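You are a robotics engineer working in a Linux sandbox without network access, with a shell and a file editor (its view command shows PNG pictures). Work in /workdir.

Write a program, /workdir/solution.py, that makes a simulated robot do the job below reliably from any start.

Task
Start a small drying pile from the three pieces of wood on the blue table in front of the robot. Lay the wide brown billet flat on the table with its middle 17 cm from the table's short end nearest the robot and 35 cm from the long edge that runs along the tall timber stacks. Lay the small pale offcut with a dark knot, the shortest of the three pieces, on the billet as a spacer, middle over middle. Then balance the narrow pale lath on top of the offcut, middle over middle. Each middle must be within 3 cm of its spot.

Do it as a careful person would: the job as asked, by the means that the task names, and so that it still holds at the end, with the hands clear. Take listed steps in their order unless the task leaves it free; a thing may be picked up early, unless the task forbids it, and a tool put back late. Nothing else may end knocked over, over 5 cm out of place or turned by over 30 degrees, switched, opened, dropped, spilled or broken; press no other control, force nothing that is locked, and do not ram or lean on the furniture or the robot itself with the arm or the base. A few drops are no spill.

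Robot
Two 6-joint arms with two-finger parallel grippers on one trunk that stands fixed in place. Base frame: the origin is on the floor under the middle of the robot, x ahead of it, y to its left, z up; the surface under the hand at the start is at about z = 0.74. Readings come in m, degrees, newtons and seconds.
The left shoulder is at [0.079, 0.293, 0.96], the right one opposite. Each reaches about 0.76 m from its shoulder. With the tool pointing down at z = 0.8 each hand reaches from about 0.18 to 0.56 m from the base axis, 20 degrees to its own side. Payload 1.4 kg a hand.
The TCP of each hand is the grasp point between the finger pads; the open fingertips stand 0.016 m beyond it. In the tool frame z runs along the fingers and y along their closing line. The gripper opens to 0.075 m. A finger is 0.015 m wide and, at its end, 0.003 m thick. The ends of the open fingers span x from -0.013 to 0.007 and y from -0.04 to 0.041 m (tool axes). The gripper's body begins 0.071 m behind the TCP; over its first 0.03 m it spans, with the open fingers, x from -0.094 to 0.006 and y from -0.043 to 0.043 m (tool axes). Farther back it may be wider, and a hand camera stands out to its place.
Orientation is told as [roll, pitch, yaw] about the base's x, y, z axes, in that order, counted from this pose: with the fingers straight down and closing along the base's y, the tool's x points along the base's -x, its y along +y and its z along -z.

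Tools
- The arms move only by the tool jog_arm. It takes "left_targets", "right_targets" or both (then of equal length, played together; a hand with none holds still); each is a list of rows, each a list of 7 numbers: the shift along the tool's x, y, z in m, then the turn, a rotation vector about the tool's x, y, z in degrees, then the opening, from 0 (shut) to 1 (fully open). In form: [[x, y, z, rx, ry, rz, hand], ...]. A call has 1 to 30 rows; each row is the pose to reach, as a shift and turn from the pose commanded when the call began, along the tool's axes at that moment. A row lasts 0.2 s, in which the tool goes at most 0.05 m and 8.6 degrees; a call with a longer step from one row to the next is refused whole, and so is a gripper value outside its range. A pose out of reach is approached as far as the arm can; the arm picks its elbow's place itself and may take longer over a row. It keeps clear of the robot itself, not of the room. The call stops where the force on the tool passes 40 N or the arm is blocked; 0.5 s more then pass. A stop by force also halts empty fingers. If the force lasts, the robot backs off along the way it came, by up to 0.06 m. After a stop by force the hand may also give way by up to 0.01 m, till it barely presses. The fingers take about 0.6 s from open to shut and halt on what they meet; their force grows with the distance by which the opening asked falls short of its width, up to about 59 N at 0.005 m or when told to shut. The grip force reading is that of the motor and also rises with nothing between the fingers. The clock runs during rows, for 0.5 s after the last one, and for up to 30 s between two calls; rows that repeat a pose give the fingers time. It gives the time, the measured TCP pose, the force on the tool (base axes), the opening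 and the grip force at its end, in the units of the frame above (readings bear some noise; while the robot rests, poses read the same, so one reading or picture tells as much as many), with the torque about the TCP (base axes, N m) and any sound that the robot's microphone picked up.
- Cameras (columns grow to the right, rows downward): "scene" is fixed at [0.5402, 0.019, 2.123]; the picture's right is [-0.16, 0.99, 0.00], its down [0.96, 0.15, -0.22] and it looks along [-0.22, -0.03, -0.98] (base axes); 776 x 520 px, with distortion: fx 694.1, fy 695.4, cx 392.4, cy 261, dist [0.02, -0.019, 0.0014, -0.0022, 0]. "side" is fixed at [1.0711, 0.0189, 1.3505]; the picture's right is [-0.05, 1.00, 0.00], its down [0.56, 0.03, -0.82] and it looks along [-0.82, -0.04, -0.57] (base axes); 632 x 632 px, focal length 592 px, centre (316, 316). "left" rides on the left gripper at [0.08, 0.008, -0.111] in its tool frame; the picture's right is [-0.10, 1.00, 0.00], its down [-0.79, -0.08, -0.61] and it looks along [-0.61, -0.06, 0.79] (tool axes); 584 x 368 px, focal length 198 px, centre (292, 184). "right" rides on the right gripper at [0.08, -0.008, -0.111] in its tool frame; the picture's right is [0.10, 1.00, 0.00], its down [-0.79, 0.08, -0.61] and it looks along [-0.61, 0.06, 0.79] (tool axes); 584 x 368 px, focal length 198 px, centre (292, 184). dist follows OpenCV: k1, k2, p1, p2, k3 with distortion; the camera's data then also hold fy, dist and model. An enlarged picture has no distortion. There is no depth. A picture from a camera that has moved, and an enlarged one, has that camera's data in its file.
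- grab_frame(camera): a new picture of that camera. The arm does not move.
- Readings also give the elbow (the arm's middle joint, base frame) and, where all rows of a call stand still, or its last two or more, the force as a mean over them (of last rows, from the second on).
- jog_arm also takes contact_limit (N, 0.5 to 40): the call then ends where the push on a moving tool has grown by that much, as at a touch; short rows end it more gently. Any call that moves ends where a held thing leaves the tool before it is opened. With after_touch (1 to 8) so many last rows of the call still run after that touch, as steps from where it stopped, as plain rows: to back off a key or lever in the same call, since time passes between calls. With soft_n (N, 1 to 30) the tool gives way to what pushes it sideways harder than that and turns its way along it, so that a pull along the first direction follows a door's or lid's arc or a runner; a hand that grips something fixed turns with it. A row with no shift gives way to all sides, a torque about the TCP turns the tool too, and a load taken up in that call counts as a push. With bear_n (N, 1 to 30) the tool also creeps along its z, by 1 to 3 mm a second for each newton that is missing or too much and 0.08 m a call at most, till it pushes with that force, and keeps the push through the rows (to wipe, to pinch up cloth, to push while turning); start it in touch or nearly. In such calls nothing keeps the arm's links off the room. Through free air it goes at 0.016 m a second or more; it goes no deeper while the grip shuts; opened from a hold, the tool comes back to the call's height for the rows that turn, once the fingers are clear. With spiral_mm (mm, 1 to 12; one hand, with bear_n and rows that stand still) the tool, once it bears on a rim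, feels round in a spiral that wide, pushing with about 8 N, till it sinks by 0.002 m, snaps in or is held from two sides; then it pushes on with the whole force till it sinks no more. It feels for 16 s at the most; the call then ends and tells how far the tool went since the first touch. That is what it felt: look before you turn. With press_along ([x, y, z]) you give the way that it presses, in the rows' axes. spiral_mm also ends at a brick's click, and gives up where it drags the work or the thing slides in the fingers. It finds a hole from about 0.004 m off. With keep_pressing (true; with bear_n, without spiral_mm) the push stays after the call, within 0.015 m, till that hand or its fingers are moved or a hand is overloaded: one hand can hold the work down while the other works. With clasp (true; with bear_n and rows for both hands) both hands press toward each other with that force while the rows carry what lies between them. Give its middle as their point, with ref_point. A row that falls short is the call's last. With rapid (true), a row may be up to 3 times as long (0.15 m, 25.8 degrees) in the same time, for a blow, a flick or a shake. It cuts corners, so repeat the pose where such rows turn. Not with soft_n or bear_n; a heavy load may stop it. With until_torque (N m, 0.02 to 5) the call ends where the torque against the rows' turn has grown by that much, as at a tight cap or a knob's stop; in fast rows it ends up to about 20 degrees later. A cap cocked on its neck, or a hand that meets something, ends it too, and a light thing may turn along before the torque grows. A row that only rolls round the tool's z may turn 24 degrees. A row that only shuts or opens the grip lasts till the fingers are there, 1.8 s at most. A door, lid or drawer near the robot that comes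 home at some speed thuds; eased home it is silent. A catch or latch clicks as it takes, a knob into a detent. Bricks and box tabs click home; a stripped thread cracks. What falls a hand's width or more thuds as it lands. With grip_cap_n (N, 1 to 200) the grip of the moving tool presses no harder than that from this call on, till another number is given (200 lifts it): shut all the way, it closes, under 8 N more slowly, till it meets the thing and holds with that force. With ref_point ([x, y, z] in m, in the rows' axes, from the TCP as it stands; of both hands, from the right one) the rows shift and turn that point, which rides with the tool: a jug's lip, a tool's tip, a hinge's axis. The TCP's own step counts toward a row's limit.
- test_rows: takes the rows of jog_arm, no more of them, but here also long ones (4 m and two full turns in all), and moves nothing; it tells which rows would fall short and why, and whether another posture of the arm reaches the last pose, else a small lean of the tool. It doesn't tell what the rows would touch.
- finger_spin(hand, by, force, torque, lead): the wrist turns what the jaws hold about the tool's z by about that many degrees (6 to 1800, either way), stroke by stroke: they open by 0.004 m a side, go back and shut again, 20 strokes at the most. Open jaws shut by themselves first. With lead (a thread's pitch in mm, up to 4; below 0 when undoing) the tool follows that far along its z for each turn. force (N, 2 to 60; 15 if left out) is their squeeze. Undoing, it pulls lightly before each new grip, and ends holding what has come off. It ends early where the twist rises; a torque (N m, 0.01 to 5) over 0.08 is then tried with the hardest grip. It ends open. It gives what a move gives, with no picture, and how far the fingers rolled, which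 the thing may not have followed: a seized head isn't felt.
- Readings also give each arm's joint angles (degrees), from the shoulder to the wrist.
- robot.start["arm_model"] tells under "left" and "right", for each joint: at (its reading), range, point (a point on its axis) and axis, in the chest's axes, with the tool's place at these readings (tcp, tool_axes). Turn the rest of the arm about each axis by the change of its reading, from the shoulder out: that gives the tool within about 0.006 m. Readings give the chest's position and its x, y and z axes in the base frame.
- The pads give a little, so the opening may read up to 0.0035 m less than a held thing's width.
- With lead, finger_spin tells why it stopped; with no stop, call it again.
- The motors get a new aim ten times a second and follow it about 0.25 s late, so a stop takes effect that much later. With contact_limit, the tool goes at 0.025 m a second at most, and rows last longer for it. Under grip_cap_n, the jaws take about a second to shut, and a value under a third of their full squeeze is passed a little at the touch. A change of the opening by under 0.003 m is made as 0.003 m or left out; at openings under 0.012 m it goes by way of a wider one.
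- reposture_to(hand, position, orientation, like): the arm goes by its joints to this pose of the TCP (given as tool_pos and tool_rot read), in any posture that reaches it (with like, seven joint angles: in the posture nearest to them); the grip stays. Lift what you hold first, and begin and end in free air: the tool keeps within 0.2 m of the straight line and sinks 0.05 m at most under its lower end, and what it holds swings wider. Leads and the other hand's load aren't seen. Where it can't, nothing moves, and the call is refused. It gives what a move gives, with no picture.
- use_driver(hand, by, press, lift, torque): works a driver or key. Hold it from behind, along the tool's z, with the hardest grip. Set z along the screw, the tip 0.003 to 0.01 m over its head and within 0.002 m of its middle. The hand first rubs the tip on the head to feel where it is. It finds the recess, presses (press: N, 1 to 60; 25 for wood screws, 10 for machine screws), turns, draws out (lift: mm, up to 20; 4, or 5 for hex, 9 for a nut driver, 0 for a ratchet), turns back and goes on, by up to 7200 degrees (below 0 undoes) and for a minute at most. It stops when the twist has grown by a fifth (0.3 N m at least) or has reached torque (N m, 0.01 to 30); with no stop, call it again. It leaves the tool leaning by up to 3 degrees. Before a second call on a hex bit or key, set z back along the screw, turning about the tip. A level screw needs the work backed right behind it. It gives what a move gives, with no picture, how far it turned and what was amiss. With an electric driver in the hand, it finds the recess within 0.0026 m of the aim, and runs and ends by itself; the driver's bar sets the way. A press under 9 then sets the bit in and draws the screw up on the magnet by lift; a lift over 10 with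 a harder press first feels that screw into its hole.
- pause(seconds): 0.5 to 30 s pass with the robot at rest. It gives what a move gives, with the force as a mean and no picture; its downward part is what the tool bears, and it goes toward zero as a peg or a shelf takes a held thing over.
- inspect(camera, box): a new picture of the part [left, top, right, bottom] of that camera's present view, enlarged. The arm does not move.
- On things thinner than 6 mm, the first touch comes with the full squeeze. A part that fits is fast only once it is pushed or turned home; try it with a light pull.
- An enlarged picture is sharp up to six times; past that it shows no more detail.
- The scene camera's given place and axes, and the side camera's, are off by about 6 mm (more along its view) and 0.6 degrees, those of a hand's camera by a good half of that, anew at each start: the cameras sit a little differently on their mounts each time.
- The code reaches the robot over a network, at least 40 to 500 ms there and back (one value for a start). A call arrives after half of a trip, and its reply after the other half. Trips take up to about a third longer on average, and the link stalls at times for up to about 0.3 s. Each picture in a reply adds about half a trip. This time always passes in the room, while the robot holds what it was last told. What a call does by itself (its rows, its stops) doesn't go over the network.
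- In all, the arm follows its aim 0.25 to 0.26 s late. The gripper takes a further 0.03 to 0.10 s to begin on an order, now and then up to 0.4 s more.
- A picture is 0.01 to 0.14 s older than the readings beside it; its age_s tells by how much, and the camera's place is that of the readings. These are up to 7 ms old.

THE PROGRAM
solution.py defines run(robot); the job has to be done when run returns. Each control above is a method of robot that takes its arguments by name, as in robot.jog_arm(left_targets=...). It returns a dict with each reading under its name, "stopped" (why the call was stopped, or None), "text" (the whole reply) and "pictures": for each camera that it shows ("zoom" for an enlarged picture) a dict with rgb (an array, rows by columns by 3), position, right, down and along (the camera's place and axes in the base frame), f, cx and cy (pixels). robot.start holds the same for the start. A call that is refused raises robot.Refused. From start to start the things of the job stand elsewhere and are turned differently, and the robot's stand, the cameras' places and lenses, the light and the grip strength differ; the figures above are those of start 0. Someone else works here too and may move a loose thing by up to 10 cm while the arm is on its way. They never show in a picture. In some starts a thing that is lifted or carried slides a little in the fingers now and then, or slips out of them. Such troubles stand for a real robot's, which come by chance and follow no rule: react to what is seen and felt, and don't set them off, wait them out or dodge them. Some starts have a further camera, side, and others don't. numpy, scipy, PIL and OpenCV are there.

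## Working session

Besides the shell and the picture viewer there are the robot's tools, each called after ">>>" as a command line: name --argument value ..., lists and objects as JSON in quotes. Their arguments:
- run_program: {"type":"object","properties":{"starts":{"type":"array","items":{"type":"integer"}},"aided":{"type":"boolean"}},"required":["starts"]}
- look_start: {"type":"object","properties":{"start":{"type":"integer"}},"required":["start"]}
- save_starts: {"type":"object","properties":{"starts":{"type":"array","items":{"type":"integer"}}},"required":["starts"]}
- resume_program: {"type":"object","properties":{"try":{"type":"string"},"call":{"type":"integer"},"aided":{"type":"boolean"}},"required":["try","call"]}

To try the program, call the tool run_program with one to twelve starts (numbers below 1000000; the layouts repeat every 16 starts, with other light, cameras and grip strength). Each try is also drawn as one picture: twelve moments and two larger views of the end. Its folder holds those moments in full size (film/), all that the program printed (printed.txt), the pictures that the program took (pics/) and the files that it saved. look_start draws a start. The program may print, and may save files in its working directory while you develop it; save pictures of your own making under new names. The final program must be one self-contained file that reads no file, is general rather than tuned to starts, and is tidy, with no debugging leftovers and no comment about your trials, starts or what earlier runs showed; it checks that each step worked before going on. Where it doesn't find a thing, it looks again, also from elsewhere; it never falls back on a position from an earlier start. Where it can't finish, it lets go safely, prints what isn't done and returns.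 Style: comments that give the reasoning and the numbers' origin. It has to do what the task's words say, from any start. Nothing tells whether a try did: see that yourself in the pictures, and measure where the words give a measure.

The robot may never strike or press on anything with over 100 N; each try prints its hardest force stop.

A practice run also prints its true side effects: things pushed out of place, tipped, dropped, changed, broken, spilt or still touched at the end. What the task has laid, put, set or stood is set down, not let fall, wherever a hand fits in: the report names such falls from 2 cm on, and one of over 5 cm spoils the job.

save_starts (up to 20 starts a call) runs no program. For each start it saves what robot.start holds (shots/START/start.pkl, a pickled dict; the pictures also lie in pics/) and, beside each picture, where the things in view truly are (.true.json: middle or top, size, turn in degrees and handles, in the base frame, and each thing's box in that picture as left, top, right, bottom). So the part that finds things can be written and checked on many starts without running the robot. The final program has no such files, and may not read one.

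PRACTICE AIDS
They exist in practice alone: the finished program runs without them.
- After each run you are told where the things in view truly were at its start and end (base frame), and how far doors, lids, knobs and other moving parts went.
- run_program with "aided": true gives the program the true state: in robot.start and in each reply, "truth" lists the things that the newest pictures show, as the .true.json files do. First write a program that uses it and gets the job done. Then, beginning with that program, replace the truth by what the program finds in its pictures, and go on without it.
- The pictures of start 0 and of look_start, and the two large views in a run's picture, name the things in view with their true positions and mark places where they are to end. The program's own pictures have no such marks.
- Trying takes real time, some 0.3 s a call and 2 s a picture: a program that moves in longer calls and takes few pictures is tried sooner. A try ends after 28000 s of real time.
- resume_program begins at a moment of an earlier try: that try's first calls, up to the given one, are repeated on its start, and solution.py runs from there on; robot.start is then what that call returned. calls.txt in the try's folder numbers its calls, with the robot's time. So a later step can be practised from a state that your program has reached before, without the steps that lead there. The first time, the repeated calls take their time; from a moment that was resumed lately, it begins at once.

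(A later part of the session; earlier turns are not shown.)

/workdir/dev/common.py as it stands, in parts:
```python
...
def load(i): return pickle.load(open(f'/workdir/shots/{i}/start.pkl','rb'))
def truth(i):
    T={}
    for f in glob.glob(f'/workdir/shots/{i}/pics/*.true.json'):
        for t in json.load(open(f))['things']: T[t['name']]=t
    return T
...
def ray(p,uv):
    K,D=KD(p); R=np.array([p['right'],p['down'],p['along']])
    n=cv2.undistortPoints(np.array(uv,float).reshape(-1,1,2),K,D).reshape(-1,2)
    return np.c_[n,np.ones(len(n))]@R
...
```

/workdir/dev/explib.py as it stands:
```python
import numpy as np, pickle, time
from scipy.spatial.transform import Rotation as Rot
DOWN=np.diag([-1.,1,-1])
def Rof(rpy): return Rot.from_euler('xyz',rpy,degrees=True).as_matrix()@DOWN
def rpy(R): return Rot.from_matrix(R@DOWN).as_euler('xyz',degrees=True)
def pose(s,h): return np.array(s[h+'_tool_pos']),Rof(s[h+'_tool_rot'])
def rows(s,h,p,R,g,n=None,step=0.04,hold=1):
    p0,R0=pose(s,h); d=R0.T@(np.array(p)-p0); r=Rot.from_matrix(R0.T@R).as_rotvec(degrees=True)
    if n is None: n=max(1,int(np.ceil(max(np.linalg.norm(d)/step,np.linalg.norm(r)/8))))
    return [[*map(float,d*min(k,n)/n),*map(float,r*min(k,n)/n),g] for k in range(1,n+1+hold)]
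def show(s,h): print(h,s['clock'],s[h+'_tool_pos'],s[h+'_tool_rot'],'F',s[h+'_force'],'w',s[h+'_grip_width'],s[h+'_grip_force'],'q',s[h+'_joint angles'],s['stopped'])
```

View /workdir/pics/o.png

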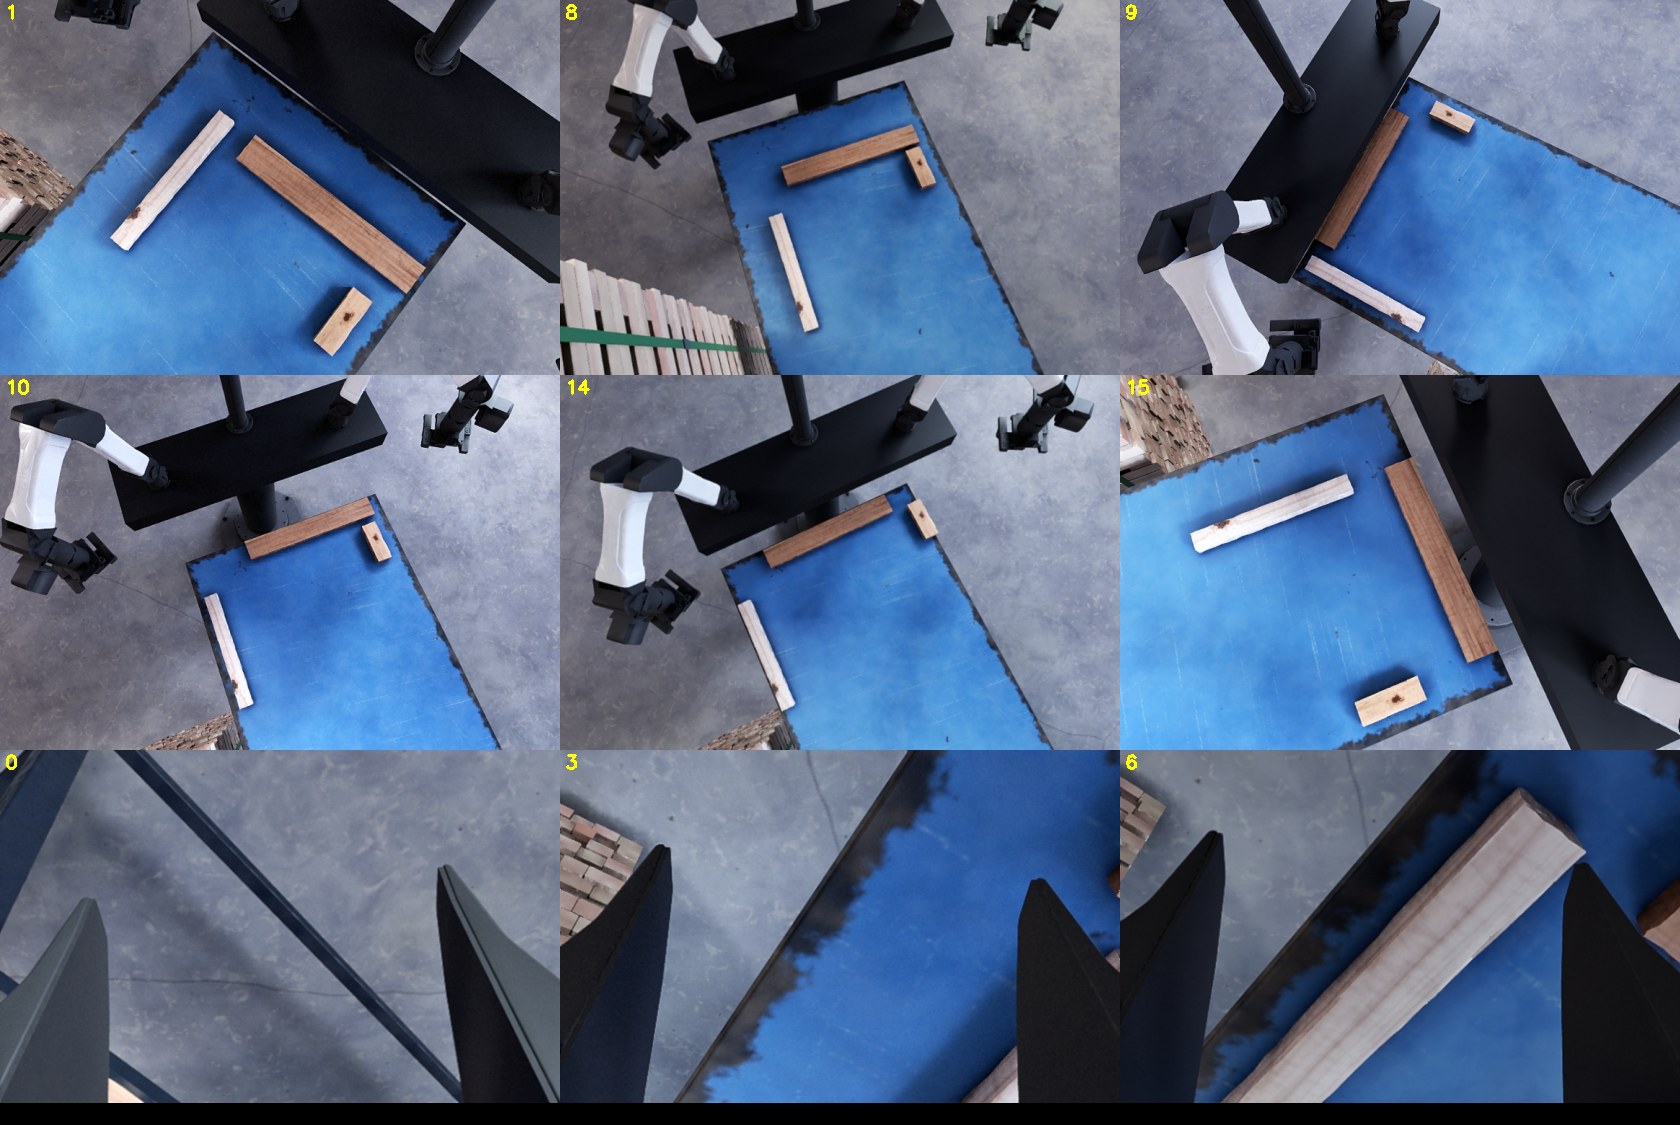

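```bash
cd /workdir/dev; cat > tips.py <<'E'
from fit0 import *
np.set_printoptions(precision=1,suppress=True,linewidth=160)
L=pickle.load(open('/workdir/runs/007_start3/log.pkl','rb'))
_,h,s,a=L[4]; p=a['pictures']['zoom']; P,R=pose(s,h)
def back(uv,ax,val):
    d=ray(p,uv)@R; e=R.T@(p['position']-P); t=(val-e[ax])/d[:,ax]; return e+t[:,None]*d
im=cv2.GaussianBlur(p['rgb'],(0,0),1).astype(float)
dark=(im[...,2]<62)
for v in list(range(132,160,4))+list(range(160,330,15)):
    xs=np.nonzero(dark[v,440:])[0]+440
    if len(xs): print(v,xs[0],xs[-1],back([[xs[0]-.5,v]],1,0.0375)[0]*1000,back([[xs[-1]+.5,v]],0,0.006)[0]*1000)
cv2.imwrite('/workdir/pics/o.png',cv2.resize(np.clip(p['rgb'][80:330,:][:,np.r_[20:170,434:584]]*2.0,0,255).astype(np.uint8),None,fx=2,fy=2)[...,::-1])
E
python3 tips.py
```

```text
132 570 583 [ 28.9  37.5 -17.4] [ 6.  61.5 24.2]
136 493 583 [10.1 37.5 12. ] [ 6.  60.9 22.4]
140 491 583 [ 8.9 37.5 12.4] [ 6.  60.3 20.7]
144 489 583 [ 7.7 37.5 12.8] [ 6.  59.8 19.1]
148 488 581 [ 6.9 37.5 12.7] [ 6.  58.8 17.3]
152 487 517 [ 6.  37.5 12.6] [ 6.  44.2 13.6]
156 486 520 [ 5.1 37.5 12.4] [ 6.  44.4 12.1]
160 484 523 [ 3.9 37.5 12.8] [ 6.  44.7 10.7]
175 480 534 [ 0.4 37.5 12.5] [ 6.  45.5  5.5]
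190 478 545 [-2.4 37.5 11. ] [ 6.  46.3  0.6]
205 478 557 [-4.4 37.5  8.5] [ 6.  47.3 -4. ]
220 478 570 [-6.4 37.5  6. ] [ 6.  48.4 -8.3]
235 477 583 [-8.7 37.5  4.1] [  6.   49.4 -12.4]
250 476 583 [-11.1  37.5   2.1] [  6.   48.  -16.6]
265 476 583 [-13.1  37.5  -0.3] [  6.   46.7 -20.6]
280 476 583 [-15.   37.5  -2.7] [  6.   45.5 -24.4]
295 476 583 [-16.9  37.5  -5.1] [  6.   44.3 -28. ]
310 468 583 [-22.5  37.5  -3.8] [  6.   43.2 -31.4]
325 452 583 [-32.7  37.5   1.6] [  6.   42.1 -34.7]
```

View /workdir/pics/o.png

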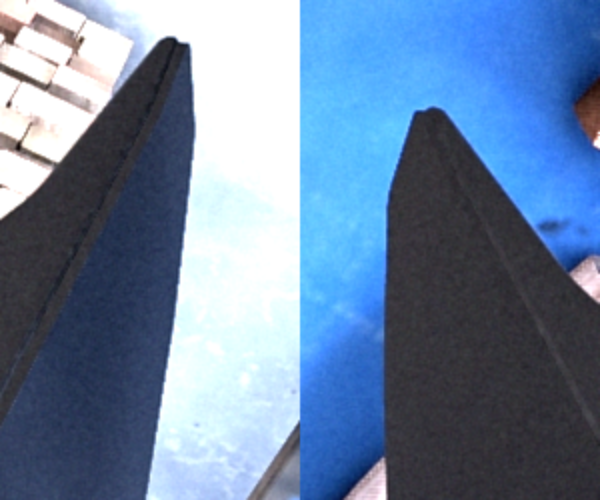

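```bash
cd /workdir/dev; cat > part1.py <<'E'
"""Start a drying pile: billet on the table, offcut across it, lath on top.

The program goes round one loop: park the arms, survey the table from above,
and do the first step of the job that does not hold yet.  A piece that was
moved, slipped or came to lie badly is thus simply taken up again.

All poses are 4 x 4 matrices in the base frame as the scene camera sees it.
A piece's x runs along its length and its z up through its thickness.
"""
import itertools

import cv2
import numpy as np
from numpy.linalg import inv, norm
from scipy.ndimage import map_coordinates
from scipy.optimize import linprog
from scipy.spatial import ConvexHull
from scipy.spatial.transform import Rotation

# ------------------------------------------------------------------ the job

# From the bottom of the pile up: length, mean width and thickness.
SIZES = {"billet": np.array([0.440, 0.0635, 0.018]),
         "offcut": np.array([0.130, 0.0465, 0.023]),
         "lath": np.array([0.344, 0.0385, 0.022])}
TABLE_Z = 0.74
FROM_NEAR_END, FROM_STACK_EDGE = 0.17, 0.35
# Half of the 3 cm allowed: the rest covers the error of measuring, and the lath
# needs its middle well within the 2.3 cm half-width of the offcut under it.
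TOLERANCE = 0.015

# ---------------------------------------------------------------- the robot

DOWN = np.diag([-1.0, 1.0, -1.0, 1.0])  # the tool at roll = pitch = yaw = 0
FULL_OPENING = 0.075
# The plate that carries the arms overhangs the table's near end.
PLATE_FRONT, PLATE_TOP, PLATE_BOTTOM, PLATE_HALF_WIDTH = 0.16, 0.85, 0.80, 0.44
# Tool frame, y counted outward from a finger's pad.  The finger is a wedge from
# its 3 mm tip back to the slide; the outline is what the hand camera sees of it.
FINGER = np.array([[0.007, 0, 0.016], [-0.008, 0, 0.016], [0.007, 0.003, 0.016],
                   [-0.008, 0.003, 0.016], [0.007, 0, -0.071], [-0.08, 0, -0.071],
                   [0.007, 0.028, -0.06], [-0.08, 0.028, -0.071]])
FINGER_OUTLINE = np.array([[-0.020, 0, -0.002], [-0.005, 0, 0.016], [0.006, 0, 0.016],
                           [0.006, 0.003, 0.016], [0.006, 0.009, -0.012]])
HAND_BODY = np.array(list(itertools.product((-0.094, 0.007), (-0.06, 0.06), (-0.068, -0.11))))
CAMERA_RADIUS = 0.02


class Setback(Exception):
    """A step did not go as planned; the table has to be surveyed again."""


# ----------------------------------------------------------------- geometry

CORNERS = np.array(list(itertools.product((-1.0, 1.0), repeat=3)))
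OUTLINE = np.array([[1.0, 1, 0], [-1, 1, 0], [-1, -1, 0], [1, -1, 0]])


def frame(position=(0, 0, 0), yaw=0.0, pitch=0.0, roll=0.0):
    pose = np.eye(4)
    pose[:3, :3] = Rotation.from_euler("xyz", [roll, pitch, yaw], degrees=True).as_matrix()
    pose[:3, 3] = position
    return pose


def step(change):
    """The pose given by a shift and a rotation vector (radians)."""
    pose = np.eye(4)
    pose[:3, :3] = cv2.Rodrigues(np.asarray(change[3:], float))[0]
    pose[:3, 3] = change[:3]
    return pose


def change_from(start, end):
    """Shift and rotation vector (radians) from start to end, in start's axes."""
    relative = inv(start) @ end
    return np.r_[relative[:3, 3], Rotation.from_matrix(relative[:3, :3]).as_rotvec()]


def between(start, end, share):
    return start @ step(share * change_from(start, end))


def shifted(pose, shift):
    moved = pose.copy()
    moved[:3, 3] += shift
    return moved


def raised(pose, height):
    return shifted(pose, (0, 0, height))


def apply(pose, points):
    return points @ pose[:3, :3].T + pose[:3, 3]


def unit(vectors):
    return vectors / norm(vectors, axis=-1, keepdims=True)


def yaw_of(pose):
    return np.degrees(np.arctan2(pose[1, 0], pose[0, 0]))


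def apart(a, b):
    """Distance between two poses as seen from above."""
    return norm(a[:2, 3] - b[:2, 3])


def is_level(pose):
    return pose[2, 2] > np.cos(np.radians(1.0))


def lying(name, place, yaw, on=TABLE_Z):
    """The pose of a piece that lies flat on a surface of the given height."""
    return frame((place[0], place[1], on + SIZES[name][2] / 2), yaw)


def corners(name, pose):
    return apply(pose, CORNERS * SIZES[name] / 2)


def top_of(name, pose):
    return corners(name, pose)[:, 2].max()


def footprint(name, pose, grow=0.0):
    return apply(pose, OUTLINE * (SIZES[name] / 2 + grow))[:, :2]


def gap(a, b):
    """The widest lane between two footprints; below zero where they overlap."""
    axes = unit(np.array([a[1] - a[0], a[2] - a[1], b[1] - b[0], b[2] - b[1]])).T
    a, b = a @ axes, b @ axes
    return np.maximum(a.min(0) - b.max(0), b.min(0) - a.max(0)).max()


def overlap(a, b):
    """The corners of the area that two footprints share."""
    area, shared = cv2.intersectConvexConvex(a.astype(np.float32), b.astype(np.float32))
    return shared.reshape(-1, 2).astype(float) if area > 0 else np.empty((0, 2))


def distance_to(name, pose, points):
    """How near the points come to a piece."""
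    return norm(np.maximum(abs(apply(inv(pose), points)) - SIZES[name] / 2, 0), axis=1).min()


def solid(points):
    """The faces of the convex body round the points, for use with blocks()."""
    return np.unique(ConvexHull(points).equations.round(6), axis=0)


def blocks(body, eye, points):
    """For each point, whether the convex body lies between it and the eye."""
    slope = (points - eye) @ body[:, :3].T
    slope[slope == 0] = 1e-12
    crossing = -(body[:, :3] @ eye + body[:, 3]) / slope
    enter = np.where(slope < 0, crossing, 0).max(-1, initial=0)
    leave = np.where(slope > 0, crossing, 1).min(-1, initial=1)
    return enter < leave


def fingers(shape, opening):
    """A finger's points for both fingers, at that opening."""
    return [(shape + (0, opening / 2, 0)) * (1, side, 1) for side in (1, -1)]


# ----------------------------------------------------------------- pictures

class View:
    """A picture with its camera, the bodies that hide things in it, and its colours."""

    def __init__(self, picture, pose=None, screens=()):
        self.picture, self.screens = picture, list(screens)
        self.pose = camera_pose(picture) if pose is None else pose
        self.rgb = cv2.GaussianBlur(picture["rgb"].astype(np.float32), (0, 0), 0.6)
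        red, blue = np.log(self.rgb[..., 0] + 8), np.log(self.rgb[..., 2] + 8)
        # Red over blue is the same in light and shade: near -0.9 on the table,
        # 0 on the lath, 0.2 on the offcut and 0.45 on the billet.
        self.warmth = red - blue
        # Some brightness added parts wood (about 2) from the table's dark
        # chipped rim (1.2) as well as from its paint (0.6).
        self.wood = self.warmth + 0.35 * red
        self.pale = blue - 2 * self.warmth

    @property
    def eye(self):
        return self.pose[:3, 3]

    def pixels(self, points):
        """Columns and rows of the points; far outside for those not ahead."""
        local = apply(inv(self.pose), points)
        depth = np.maximum(local[..., 2], 1e-6)
        x, y = local[..., 0] / depth, local[..., 1] / depth
        # The lens polynomial folds back far outside the picture, so cap its radius.
        r2 = np.minimum(x * x + y * y, 1.0)
        k1, k2, p1, p2, k3 = self.picture.get("dist", np.zeros(5))
        gain = 1 + r2 * (k1 + r2 * (k2 + r2 * k3))
        xc, yc = np.clip(x, -1, 1), np.clip(y, -1, 1)
        x, y = (x * gain + 2 * p1 * xc * yc + p2 * (r2 + 2 * xc * xc),
                y * gain + 2 * p2 * xc * yc + p1 * (r2 + 2 * yc * yc))
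        lens = self.picture
        return np.stack([lens["f"] * x + lens["cx"] - 0.5,
                         lens.get("fy", lens["f"]) * y + lens["cy"] - 0.5], -1)

    def read(self, image, points):
        columns, rows = np.moveaxis(self.pixels(points), -1, 0)
        return map_coordinates(image, [rows, columns], order=1, mode="nearest")

    def sees(self, points, bodies=()):
        pixels = self.pixels(points)
        seen = ((pixels > 1) & (pixels < np.array(self.pale.shape[::-1]) - 2)).all(-1)
        for body in [*self.screens, *bodies]:
            seen[seen] = ~blocks(body, self.eye, points[seen])
        return seen

    def at_height(self, points, height):
        """Where the lines of sight through the points meet that height."""
        rays = points - self.eye
        return self.eye + rays * (height - self.eye[2]) / np.minimum(rays[..., 2:], -1e-6)


def camera_pose(picture):
    pose = np.eye(4)
    axes = np.transpose([picture["right"], picture["down"], picture["along"]])
    pose[:3, :3] = Rotation.from_matrix(axes).as_matrix()
    pose[:3, 3] = picture["position"]
    return pose


def grid(xs, ys, height):
    x, y = np.meshgrid(xs, ys, indexing="ij")
    return np.stack([x, y, np.full_like(x, height)], -1)


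def find_mount(picture, mount, opening):
    """Correct a hand camera's place on its hand by where it sees the fingers.

    The given place is some 3 mm off, and the billet leaves the open jaws only
    5 mm a side.  The shift that puts the outline on the sharpest edges wins.
    """
    view = View(picture, mount)
    colour = np.log(view.rgb + 20)
    points, across = [], []
    for outline in fingers(FINGER_OUTLINE, opening):
        for a, b in zip(outline, outline[1:]):
            count = max(2, int(norm(b - a) / 0.0015))
            line = a + np.outer((np.arange(count) + 0.5) / count, b - a)
            points.append(line)
            across.append(0.0007 * unit(np.cross(line - view.eye, b - a)))
    points, across = np.vstack(points), np.vstack(across)
    best = np.zeros(3)
    for spacing, count in ((0.001, 8), (0.00025, 4)):
        shifts = best + spacing * np.array(list(itertools.product(range(-count, count + 1), repeat=3)))
        moved = points - shifts[:, None]
        contrast = norm([view.read(channel, moved + across) - view.read(channel, moved - across)
                         for channel in np.moveaxis(colour, -1, 0)], axis=0)
        best = shifts[np.sqrt(contrast).sum(1).argmax()]
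    return shifted(mount, best)


# ------------------------------------------------- finding table and pieces

RIM = 0.004  # the paint comes no nearer to the table's edges than this


class Table:
    """The table top: the pose of its near right corner, and its width."""

    def __init__(self, pose, width):
        self.pose, self.width = pose, width

    def inset(self, points):
        """How far inside the near end and the long edges the points lie."""
        local = (points[..., :2] - self.pose[:2, 3]) @ self.pose[:2, :2]
        return np.minimum(local[..., 0], np.minimum(local[..., 1], self.width - local[..., 1]))

    def stacks_on_left(self, views):
        """Whether more timber shows beyond the left long edge than beyond the right."""
        timber = []
        for beyond in (self.width + np.arange(0.1, 0.6, 0.02), -np.arange(0.1, 0.6, 0.02)):
            points = apply(self.pose, grid(np.arange(0, 1.5, 0.02), beyond, 0))
            timber.append(sum((view.sees(points) & (view.read(view.wood, points) > 1.9)).sum()
                              for view in views))
        return timber[0] > timber[1]


def find_table(view):
    """The table as the narrowest strip that holds all its blue paint, or None."""
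    points = grid(np.arange(0, 1.0, 0.002), np.arange(-0.9, 0.9, 0.002), TABLE_Z)
    seen = view.sees(points)
    blue = seen & (view.read(view.warmth, points) < -0.5) & (view.read(view.rgb[..., 2], points) > 55)
    _, labels, stats, _ = cv2.connectedComponentsWithStats(blue.astype(np.uint8))
    if len(stats) < 2:
        return None
    paint = points[labels == 1 + stats[1:, cv2.CC_STAT_AREA].argmax()][:, :2]
    if len(paint) < 20000:  # a patch of less than 0.08 square metres is no table
        return None
    rim = np.c_[paint[ConvexHull(paint).vertices], np.zeros(len(ConvexHull(paint).vertices))]
    yaw = min(np.arange(-30, 30, 0.1), key=lambda a: np.ptp(apply(frame(yaw=-a), rim)[:, 1]))
    local = apply(frame(yaw=-yaw), rim)
    corner = (local[:, 0].min() - RIM, local[:, 1].min() - RIM, TABLE_Z)
    table = Table(frame(yaw=yaw) @ frame(corner), np.ptp(local[:, 1]) + 2 * RIM)
    # The paint has to end at the table's edges, not at the picture's.
    probes = apply(table.pose, np.array([[0.0, table.width / 2, 0], [0.15, -0.01, 0],
                                         [0.15, table.width + 0.01, 0]]))
    return table if View(view.picture, view.pose).sees(probes).all() else None


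CELL = 0.003
# View.pale of each piece, counted from that of the lath, the palest.
PALENESS = {"billet": -1.45, "offcut": -0.5, "lath": 0.0}


def best_rectangle(name, inside, around):
    """Cell and yaw at which a piece's rectangle collects the most of both maps."""
    length, width = SIZES[name][:2] / 2
    reach = int(length / CELL) + 8
    cells = grid(*[np.arange(-reach, reach + 1) * CELL] * 2, 0)

    def match(yaw):
        local = abs(apply(frame(yaw=-yaw), cells))
        outside = np.maximum(local[..., 0] - length, local[..., 1] - width)
        body = np.clip(0.5 - outside / CELL, 0, 1)
        ring = np.clip(2 - abs(outside - 0.007) / CELL, 0, 1)
        score = sum(cv2.filter2D(image, -1, (kernel / kernel.sum()).astype(np.float32),
                                 borderType=cv2.BORDER_CONSTANT)
                    for image, kernel in ((inside, body), (around, 0.5 * ring)))
        return score.max(), np.unravel_index(score.argmax(), score.shape), yaw

    coarse = max(match(yaw) for yaw in range(0, 180, 4))[2]
    return max(match(coarse + turn) for turn in range(-3, 4))[1:]


def find_pieces(view, table):
    """The poses of those pieces that the view shows, stacked or not."""
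    height = TABLE_Z + 0.02
    points = apply(table.pose, grid(np.arange(-0.12, 0.9, CELL),
                                    np.arange(-0.12, table.width + 0.12, CELL), height - TABLE_Z))
    seen = view.sees(points) & (table.inset(view.at_height(points, TABLE_Z)) > -0.005)
    wood = seen & (view.read(view.wood, points) > 1.65)
    if wood.sum() < 300:  # less than half of the smallest piece
        return {}
    # The lath is a quarter of all the wood and never lies covered for long, so the
    # palest tenth gives its colour under whatever light and colour cast.
    pale = view.read(view.pale, points)
    pale -= np.percentile(pale[wood], 90)
    kind = np.argmin([abs(pale - value) for value in PALENESS.values()], axis=0)

    def covered(name, pose, grow):
        return (abs(apply(inv(pose), points))[..., :2] < SIZES[name][:2] / 2 + grow).all(-1)

    tops, claimed = {}, np.zeros_like(wood)
    for name in ("lath", "billet", "offcut"):
        own = wood & (kind == list(PALENESS).index(name))
        if name == "offcut":
            # Its colour lies between the others', so let it have all that they leave.
            own = wood & (own | ~claimed)
            if "lath" in tops:
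                own &= ~covered("lath", tops["lath"], 0.003)
        # Other wood may be lying on this piece, whereas bare table rules it out.
        inside = np.select([own, wood, seen], [1.0, 0.4, -1.0]).astype(np.float32)
        cell, yaw = best_rectangle(name, inside, -own.astype(np.float32))
        top = frame(points[cell], yaw_of(table.pose) + yaw)
        area = covered(name, top, 0)
        if own[area].mean() > 0.25 and (seen & ~wood)[area].mean() < 0.25:
            tops[name] = top
            claimed |= covered(name, top, 0.01)

    # Where two rectangles overlap, the piece whose colour shows lies on top.
    over = dict.fromkeys(tops, 0)
    for a, b in itertools.combinations(tops, 2):
        shared = covered(a, tops[a], -0.004) & covered(b, tops[b], -0.004) & wood
        if shared.any():
            colour = np.median(pale[shared])
            over[min((a, b), key=lambda name: abs(colour - PALENESS[name]))] += 1
    poses = {}
    for name in sorted(tops, key=lambda name: (over[name], list(SIZES).index(name))):
        place, yaw = tops[name][:3, 3], yaw_of(tops[name])
        below = dict(poses) if over[name] else {}
        for _ in range(2):  # a piece that lies higher is seen farther from the camera's foot
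            poses[name] = resting(name, place, yaw, below)
            place = view.at_height(place, poses[name][2, 3] + SIZES[name][2] / 2)
    return poses


def resting(name, place, yaw, below):
    """How a piece comes to lie at that place on the table and the pieces below it.

    Its underside is the plane that is lowest under its middle and yet passes over
    every point that could bear it.  That makes it lie flat where its middle is
    borne, and lean where it is not.
    """
    flat = lying(name, place, yaw)
    outline = footprint(name, flat)
    bearing = [np.c_[outline, np.full(4, TABLE_Z)]]
    for other, pose in below.items():
        shared = overlap(outline, footprint(other, pose, -0.002))
        top = apply(pose, np.array([0, 0, SIZES[other][2] / 2]))
        bearing.append(np.c_[shared, top[2] - (shared - top[:2]) @ pose[:2, 2] / pose[2, 2]])
    x, y, z = apply(inv(frame((place[0], place[1], 0), yaw)), np.vstack(bearing)).T
    height, along, across = linprog([1, 0, 0], A_ub=-np.c_[np.ones_like(x), x, y], b_ub=-z,
                                    bounds=(None, None)).x
    return lying(name, place, yaw, height) @ frame(pitch=-np.degrees(np.arctan(along)),
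                                                   roll=np.degrees(np.arctan(across)))


# -------------------------------------------------- fitting boxes to edges

def silhouette(name, pose, eye):
    """Points every 6 mm along a piece's silhouette, with their edges' directions.

    Both are in the piece's frame.  An edge belongs to the silhouette if just
    one of its two faces is turned to the eye.
    """
    half, eye = SIZES[name] / 2, apply(inv(pose), eye)
    points, directions = [np.empty((0, 3))], [np.empty((0, 3))]
    for axis, (i, j) in enumerate(((1, 2), (0, 2), (0, 1))):
        for si, sj in itertools.product((-1, 1), repeat=2):
            if (si * eye[i] > half[i]) != (sj * eye[j] > half[j]):
                count = int(2 * half[axis] / 0.006)
                line = np.zeros((count, 3))
                line[:, axis] = (2 * (np.arange(count) + 0.5) / count - 1) * half[axis]
                line[:, i], line[:, j] = si * half[i], sj * half[j]
                points.append(line)
                directions.append(np.tile(np.eye(3)[axis], (count, 1)))
    return np.vstack(points), np.vstack(directions)


class Edges:
    """Where a piece's outline shows in a view, within reach of where it is expected.

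    Each edge that is found gives a plane through the camera, in which the
    piece's point has to lie.
    """

    def __init__(self, view, name, poses, table, reach):
        pose = poses[name]
        others = {other: solid(corners(other, poses[other])) for other in poses if other != name}
        local, directions = silhouette(name, pose, view.eye)
        points, tangents = apply(pose, local), directions @ pose[:3, :3].T
        outward = unit(np.cross(points - view.eye, tangents))
        outward *= np.sign(np.sum(outward * (points - pose[:3, 3]), 1))[:, None]
        # The floor is too like the lath in colour, so use only edges against the table.
        behind = view.at_height(points + 0.003 * outward, TABLE_Z)
        usable = (table.inset(behind) > 0.004) & view.sees(points, others.values())
        usable &= view.sees(points + 0.004 * outward, others.values())
        local, directions, points, tangents, outward, behind = (
            array[usable] for array in (local, directions, points, tangents, outward, behind))
        pixel = 1e-3 / norm(view.pixels(points + 1e-3 * outward) - view.pixels(points), axis=1)

        # Profiles across the edge in half pixels, scaled to fall by 1 at a clean edge.
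        half = int(min(2 * reach / pixel.min(initial=1.0), 120)) + 8
        offsets = np.outer(pixel / 2, np.arange(-half, half + 1))
        across = points[:, None] + offsets[..., None] * outward[:, None]
        wood = np.clip(view.read(view.wood, across), 0.9, 1.9)
        profile = wood.copy()
        for other, body in others.items():
            backed = blocks(body, view.eye, behind)
            profile[backed] = (view.read(view.pale, across[backed])
                               / (PALENESS[name] - PALENESS[other]))
        fall = cv2.filter2D(profile, -1, np.array([[1, 1, 1, 1, 0, -1, -1, -1, -1]]) / 4,
                            borderType=cv2.BORDER_REPLICATE) if len(points) else profile
        is_wood = np.roll(wood, 4, axis=1) > 1.55
        within = abs(offsets) <= reach + pixel[:, None]
        score = np.where(is_wood & within, np.minimum(fall, 1.5) - 0.2 * abs(offsets) / reach, 0)
        pick = (np.arange(len(points)), score.argmax(1))
        found = across[pick]
        sharp = (score[pick] > 0.3) & view.sees(found + 3 * pixel[:, None] * outward)

        self.expected_ends = directions[:, 0] == 0
        self.ends, self.local = self.expected_ends[sharp], local[sharp]
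        self.normals = unit(np.cross(found - view.eye, tangents))[sharp] @ view.pose[:3, :3]
        # Sawn edges wander by a millimetre, and pictures are good to half a pixel.
        self.noise = np.hypot(0.001, pixel[sharp] / 2)

    def misses(self, camera, pose):
        return np.sum(self.normals * apply(inv(camera) @ pose, self.local), 1)


def fit(views, table, model, spread, reach):
    """Adjust a model until the pieces' outlines lie on their edges in all views.

    model(x) gives the cameras' poses and the pieces' poses; spread tells how far
    from zero each number of x is likely to be.  Returns x and the names of the
    pieces whose outline should show but does not.
    """
    x = np.zeros(len(spread))
    while True:
        cameras, poses = model(x * spread)
        for view, camera in zip(views, cameras):
            view.pose = camera
        edges = {(index, name): Edges(view, name, poses, table, reach)
                 for index, view in enumerate(views) for name in poses}
        noise = np.concatenate([edge.noise for edge in edges.values()])

        def misses(x):
            cameras, poses = model(x * spread)
            return np.concatenate([edge.misses(cameras[index], poses[name])
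                                   for (index, name), edge in edges.items()])

        miss = misses(x)
        slopes = np.transpose([misses(x + 0.01 * axis) - miss for axis in np.eye(len(x))]) / 0.01
        change = np.zeros_like(x)
        for _ in range(6):
            # Far misses are other edges and count less.  Neighbouring points share
            # their errors, so about eight of them make one measurement.
            scale = np.hypot(noise, reach / 5)
            weight = 1 / (8 * noise ** 2) / (1 + ((miss + slopes @ change) / scale) ** 2) ** 2
            normal = slopes.T @ (weight[:, None] * slopes) + np.eye(len(x))
            change = -np.linalg.solve(normal, slopes.T @ (weight * miss) + x)
        x += change
        if reach <= 0.004:
            break
        reach = max(0.004, 0.6 * reach)

    cameras, poses = model(x * spread)
    counts = {name: np.zeros((2, 2)) for name in poses}
    for (index, name), edge in edges.items():
        close = abs(edge.misses(cameras[index], poses[name])) < 3 * edge.noise
        for end in (0, 1):
            counts[name][end] += (edge.expected_ends == end).sum(), (close & (edge.ends == end)).sum()
    # Sides and ends count apart, or a shift along the length would pass unseen.
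    astray = {name for name, ((sides, on_sides), (ends, on_ends)) in counts.items()
              if (sides >= 12 and on_sides < 0.4 * sides) or (ends >= 6 and on_ends < 0.25 * ends)}
    fit.counts = counts
    return x * spread, astray
E
cat > t_table.py <<'E'
from common import *
import time
exec(open('part1.py').read())
np.set_printoptions(precision=1,suppress=True,linewidth=170)
NM={'wide wooden billet':'billet','wooden offcut':'offcut','short pale lath':'lath'}
for i in (0,1,3,6,8,9,10,11,12,13,14,15):
    L=pickle.load(open(f'/workdir/runs/007_start{i}/log.pkl','rb')); T=truth(i)
    t0=time.time(); v=View(L[0][3]['pictures']['scene']); tb=find_table(v); t1=time.time(); P=find_pieces(v,tb); t2=time.time()
    names=list(P)
    sp=np.tile([.005,.005,1e-4,1e-4,1e-4,.03],len(P))
    cam=v.pose
    model=lambda x:([cam],{n:P[n]@step(x[6*k:6*k+6]) for k,n in enumerate(names)})
    x,astray=fit([v],tb,model,sp,0.012); Q=model(x)[1]; t3=time.time()
    e={NM[n]:Q[NM[n]][:2,3]-T[n]['centre'][:2] for n in NM}; m=np.mean(list(e.values()),0)
    g=apply(tb.pose,np.array([.17,.35,0]))[:2]-T['far table top']['top'][:2]
    s=load(i)
    print(i,'w %.3f yaw %.1f'%(tb.width,yaw_of(tb.pose)),'shift',m*1000,'goal',(g-m)*1000,[ (e[n]-m)*1000 for n in e],np.array([(yaw_of(Q[n])+45)%90-45 for n in e]),astray,
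      tb.stacks_on_left([View(s['pictures'][c]) for c in('scene','left','right')]),'t %.1f %.1f %.1f'%(t1-t0,t2-t1,t3-t2))
    print('     ',{n:c.astype(int).tolist() for n,c in fit.counts.items()}, abs(x.reshape(3,6)[:,:2]).max()*1000)
E
python3 t_table.py
```

```text
0 w 0.682 yaw 0.0 shift [-1.5 -4.8] goal [1.5 6.8] [array([-0.1, -0.4]), array([0.2, 0.2]), array([-0.1,  0.2])] [-0.1 -0.7  0.1] set() False t 0.6 9.6 0.1
      {'billet': [[73, 73], [20, 20]], 'offcut': [[21, 21], [14, 14]], 'lath': [[114, 114], [18, 18]]} 3.9590036417271204
1 w 0.684 yaw -1.2 shift [14.  9.] goal [-6.6  5.7] [array([-1.1, -0.7]), array([-2. ,  1.2]), array([ 3. , -0.5])] [0.8 0.4 0.6] set() False t 0.3 9.2 0.1
      {'billet': [[146, 146], [24, 24]], 'offcut': [[42, 42], [20, 20]], 'lath': [[114, 114], [18, 18]]} 2.7633011904051337
3 w 0.680 yaw -0.6 shift [-0.3  7.2] goal [ 6.1 10.9] [array([-0.3, -0.1]), array([ 1.3, -0.4]), array([-1. ,  0.5])] [ 0.1  0.3 -0.1] set() False t 0.4 9.1 0.1
      {'billet': [[73, 73], [19, 19]], 'offcut': [[35, 35], [10, 10]], 'lath': [[114, 114], [18, 18]]} 4.859034492073213
6 w 0.682 yaw 0.0 shift [ 7.3 11.3] goal [2.7 6.7] [array([-0.4, -0. ]), array([0.9, 0.8]), array([-0.5, -0.8])] [-0.1 -0.3 -0.3] set() False t 0.4 9.7 0.1
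      {'billet': [[130, 130], [24, 24]], 'offcut': [[42, 42], [20, 20]], 'lath': [[114, 114], [18, 18]]} 4.305212036223878
8 w 0.684 yaw 0.0 shift [-12.   -2.4] goal [2.  6.4] [array([-0.4, -0.6]), array([-1.1,  0.6]), array([ 1.5, -0.1])] [0. 0. 0.] set() False t 1.1 10.4 0.1
      {'billet': [[146, 146], [24, 24]], 'offcut': [[42, 42], [20, 20]], 'lath': [[114, 114], [18, 18]]} 4.1582852727563315
9 w 0.687 yaw -0.2 shift [-2.5  7.4] goal [3.4 5.4] [array([-0.5, -0.6]), array([0.4, 1.2]), array([ 0.1, -0.6])] [-0.  -0.2  0. ] set() False t 0.6 9.6 0.1
      {'billet': [[73, 73], [22, 22]], 'offcut': [[42, 42], [20, 20]], 'lath': [[114, 114], [18, 18]]} 5.231087522806754
10 w 0.687 yaw 1.0 shift [11.2 12.1] goal [2.4 7.8] [array([-1.7, -1.2]), array([-3.4,  2.3]), array([ 5.1, -1.1])] [0.8 0.9 0.6] set() False t 0.4 10.2 0.1
      {'billet': [[73, 73], [21, 21]], 'offcut': [[42, 42], [20, 20]], 'lath': [[114, 114], [18, 18]]} 4.866551110755457
11 w 0.688 yaw 0.4 shift [ 5.6 -9.4] goal [4.  3.7] [array([-1.2, -0.2]), array([-2.9,  1.9]), array([ 4.1, -1.7])] [0.5 0.4 0.6] set() False t 0.6 9.8 0.1
      {'billet': [[73, 73], [24, 24]], 'offcut': [[21, 21], [14, 14]], 'lath': [[114, 114], [18, 18]]} 3.443299328684879
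12 w 0.676 yaw 0.2 shift [-6.4  0.6] goal [ 7.2 11.3] [array([ 0.7, -0.3]), array([-1.1, -3.7]), array([0.4, 4. ])] [0.2 1.2 0.3] set() False t 0.4 9.5 0.1
      {'billet': [[146, 146], [20, 20]], 'offcut': [[42, 42], [20, 20]], 'lath': [[57, 57], [18, 17]]} 4.157313045213749
13 w 0.686 yaw 0.0 shift [-17.6   1.5] goal [1.6 2.5] [array([-1.5, -1.6]), array([-0.,  3.]), array([ 1.5, -1.4])] [-0.1  0.1  0.1] set() False t 0.6 10.7 0.1
      {'billet': [[146, 146], [24, 24]], 'offcut': [[42, 42], [20, 20]], 'lath': [[114, 114], [18, 18]]} 4.2813822763862115
14 w 0.679 yaw 0.4 shift [ 3.1 -0.4] goal [2.6 9.3] [array([-0.5, -0.4]), array([-0.5, -0.1]), array([1. , 0.5])] [ 0.2 -0.5 -0. ] set() False t 0.4 9.7 0.1
      {'billet': [[73, 73], [23, 23]], 'offcut': [[21, 21], [13, 13]], 'lath': [[57, 57], [17, 17]]} 4.917491616073705
15 w 0.688 yaw -0.8 shift [-0.2  0.7] goal [-2.2  5.6] [array([-0.6,  0.9]), array([1.4, 0.7]), array([-0.8, -1.6])] [-0.3 -0.6 -0.1] set() False t 0.5 10.0 0.1
      {'billet': [[73, 73], [23, 23]], 'offcut': [[42, 42], [20, 20]], 'lath': [[114, 114], [18, 18]]} 5.848437196464405
```

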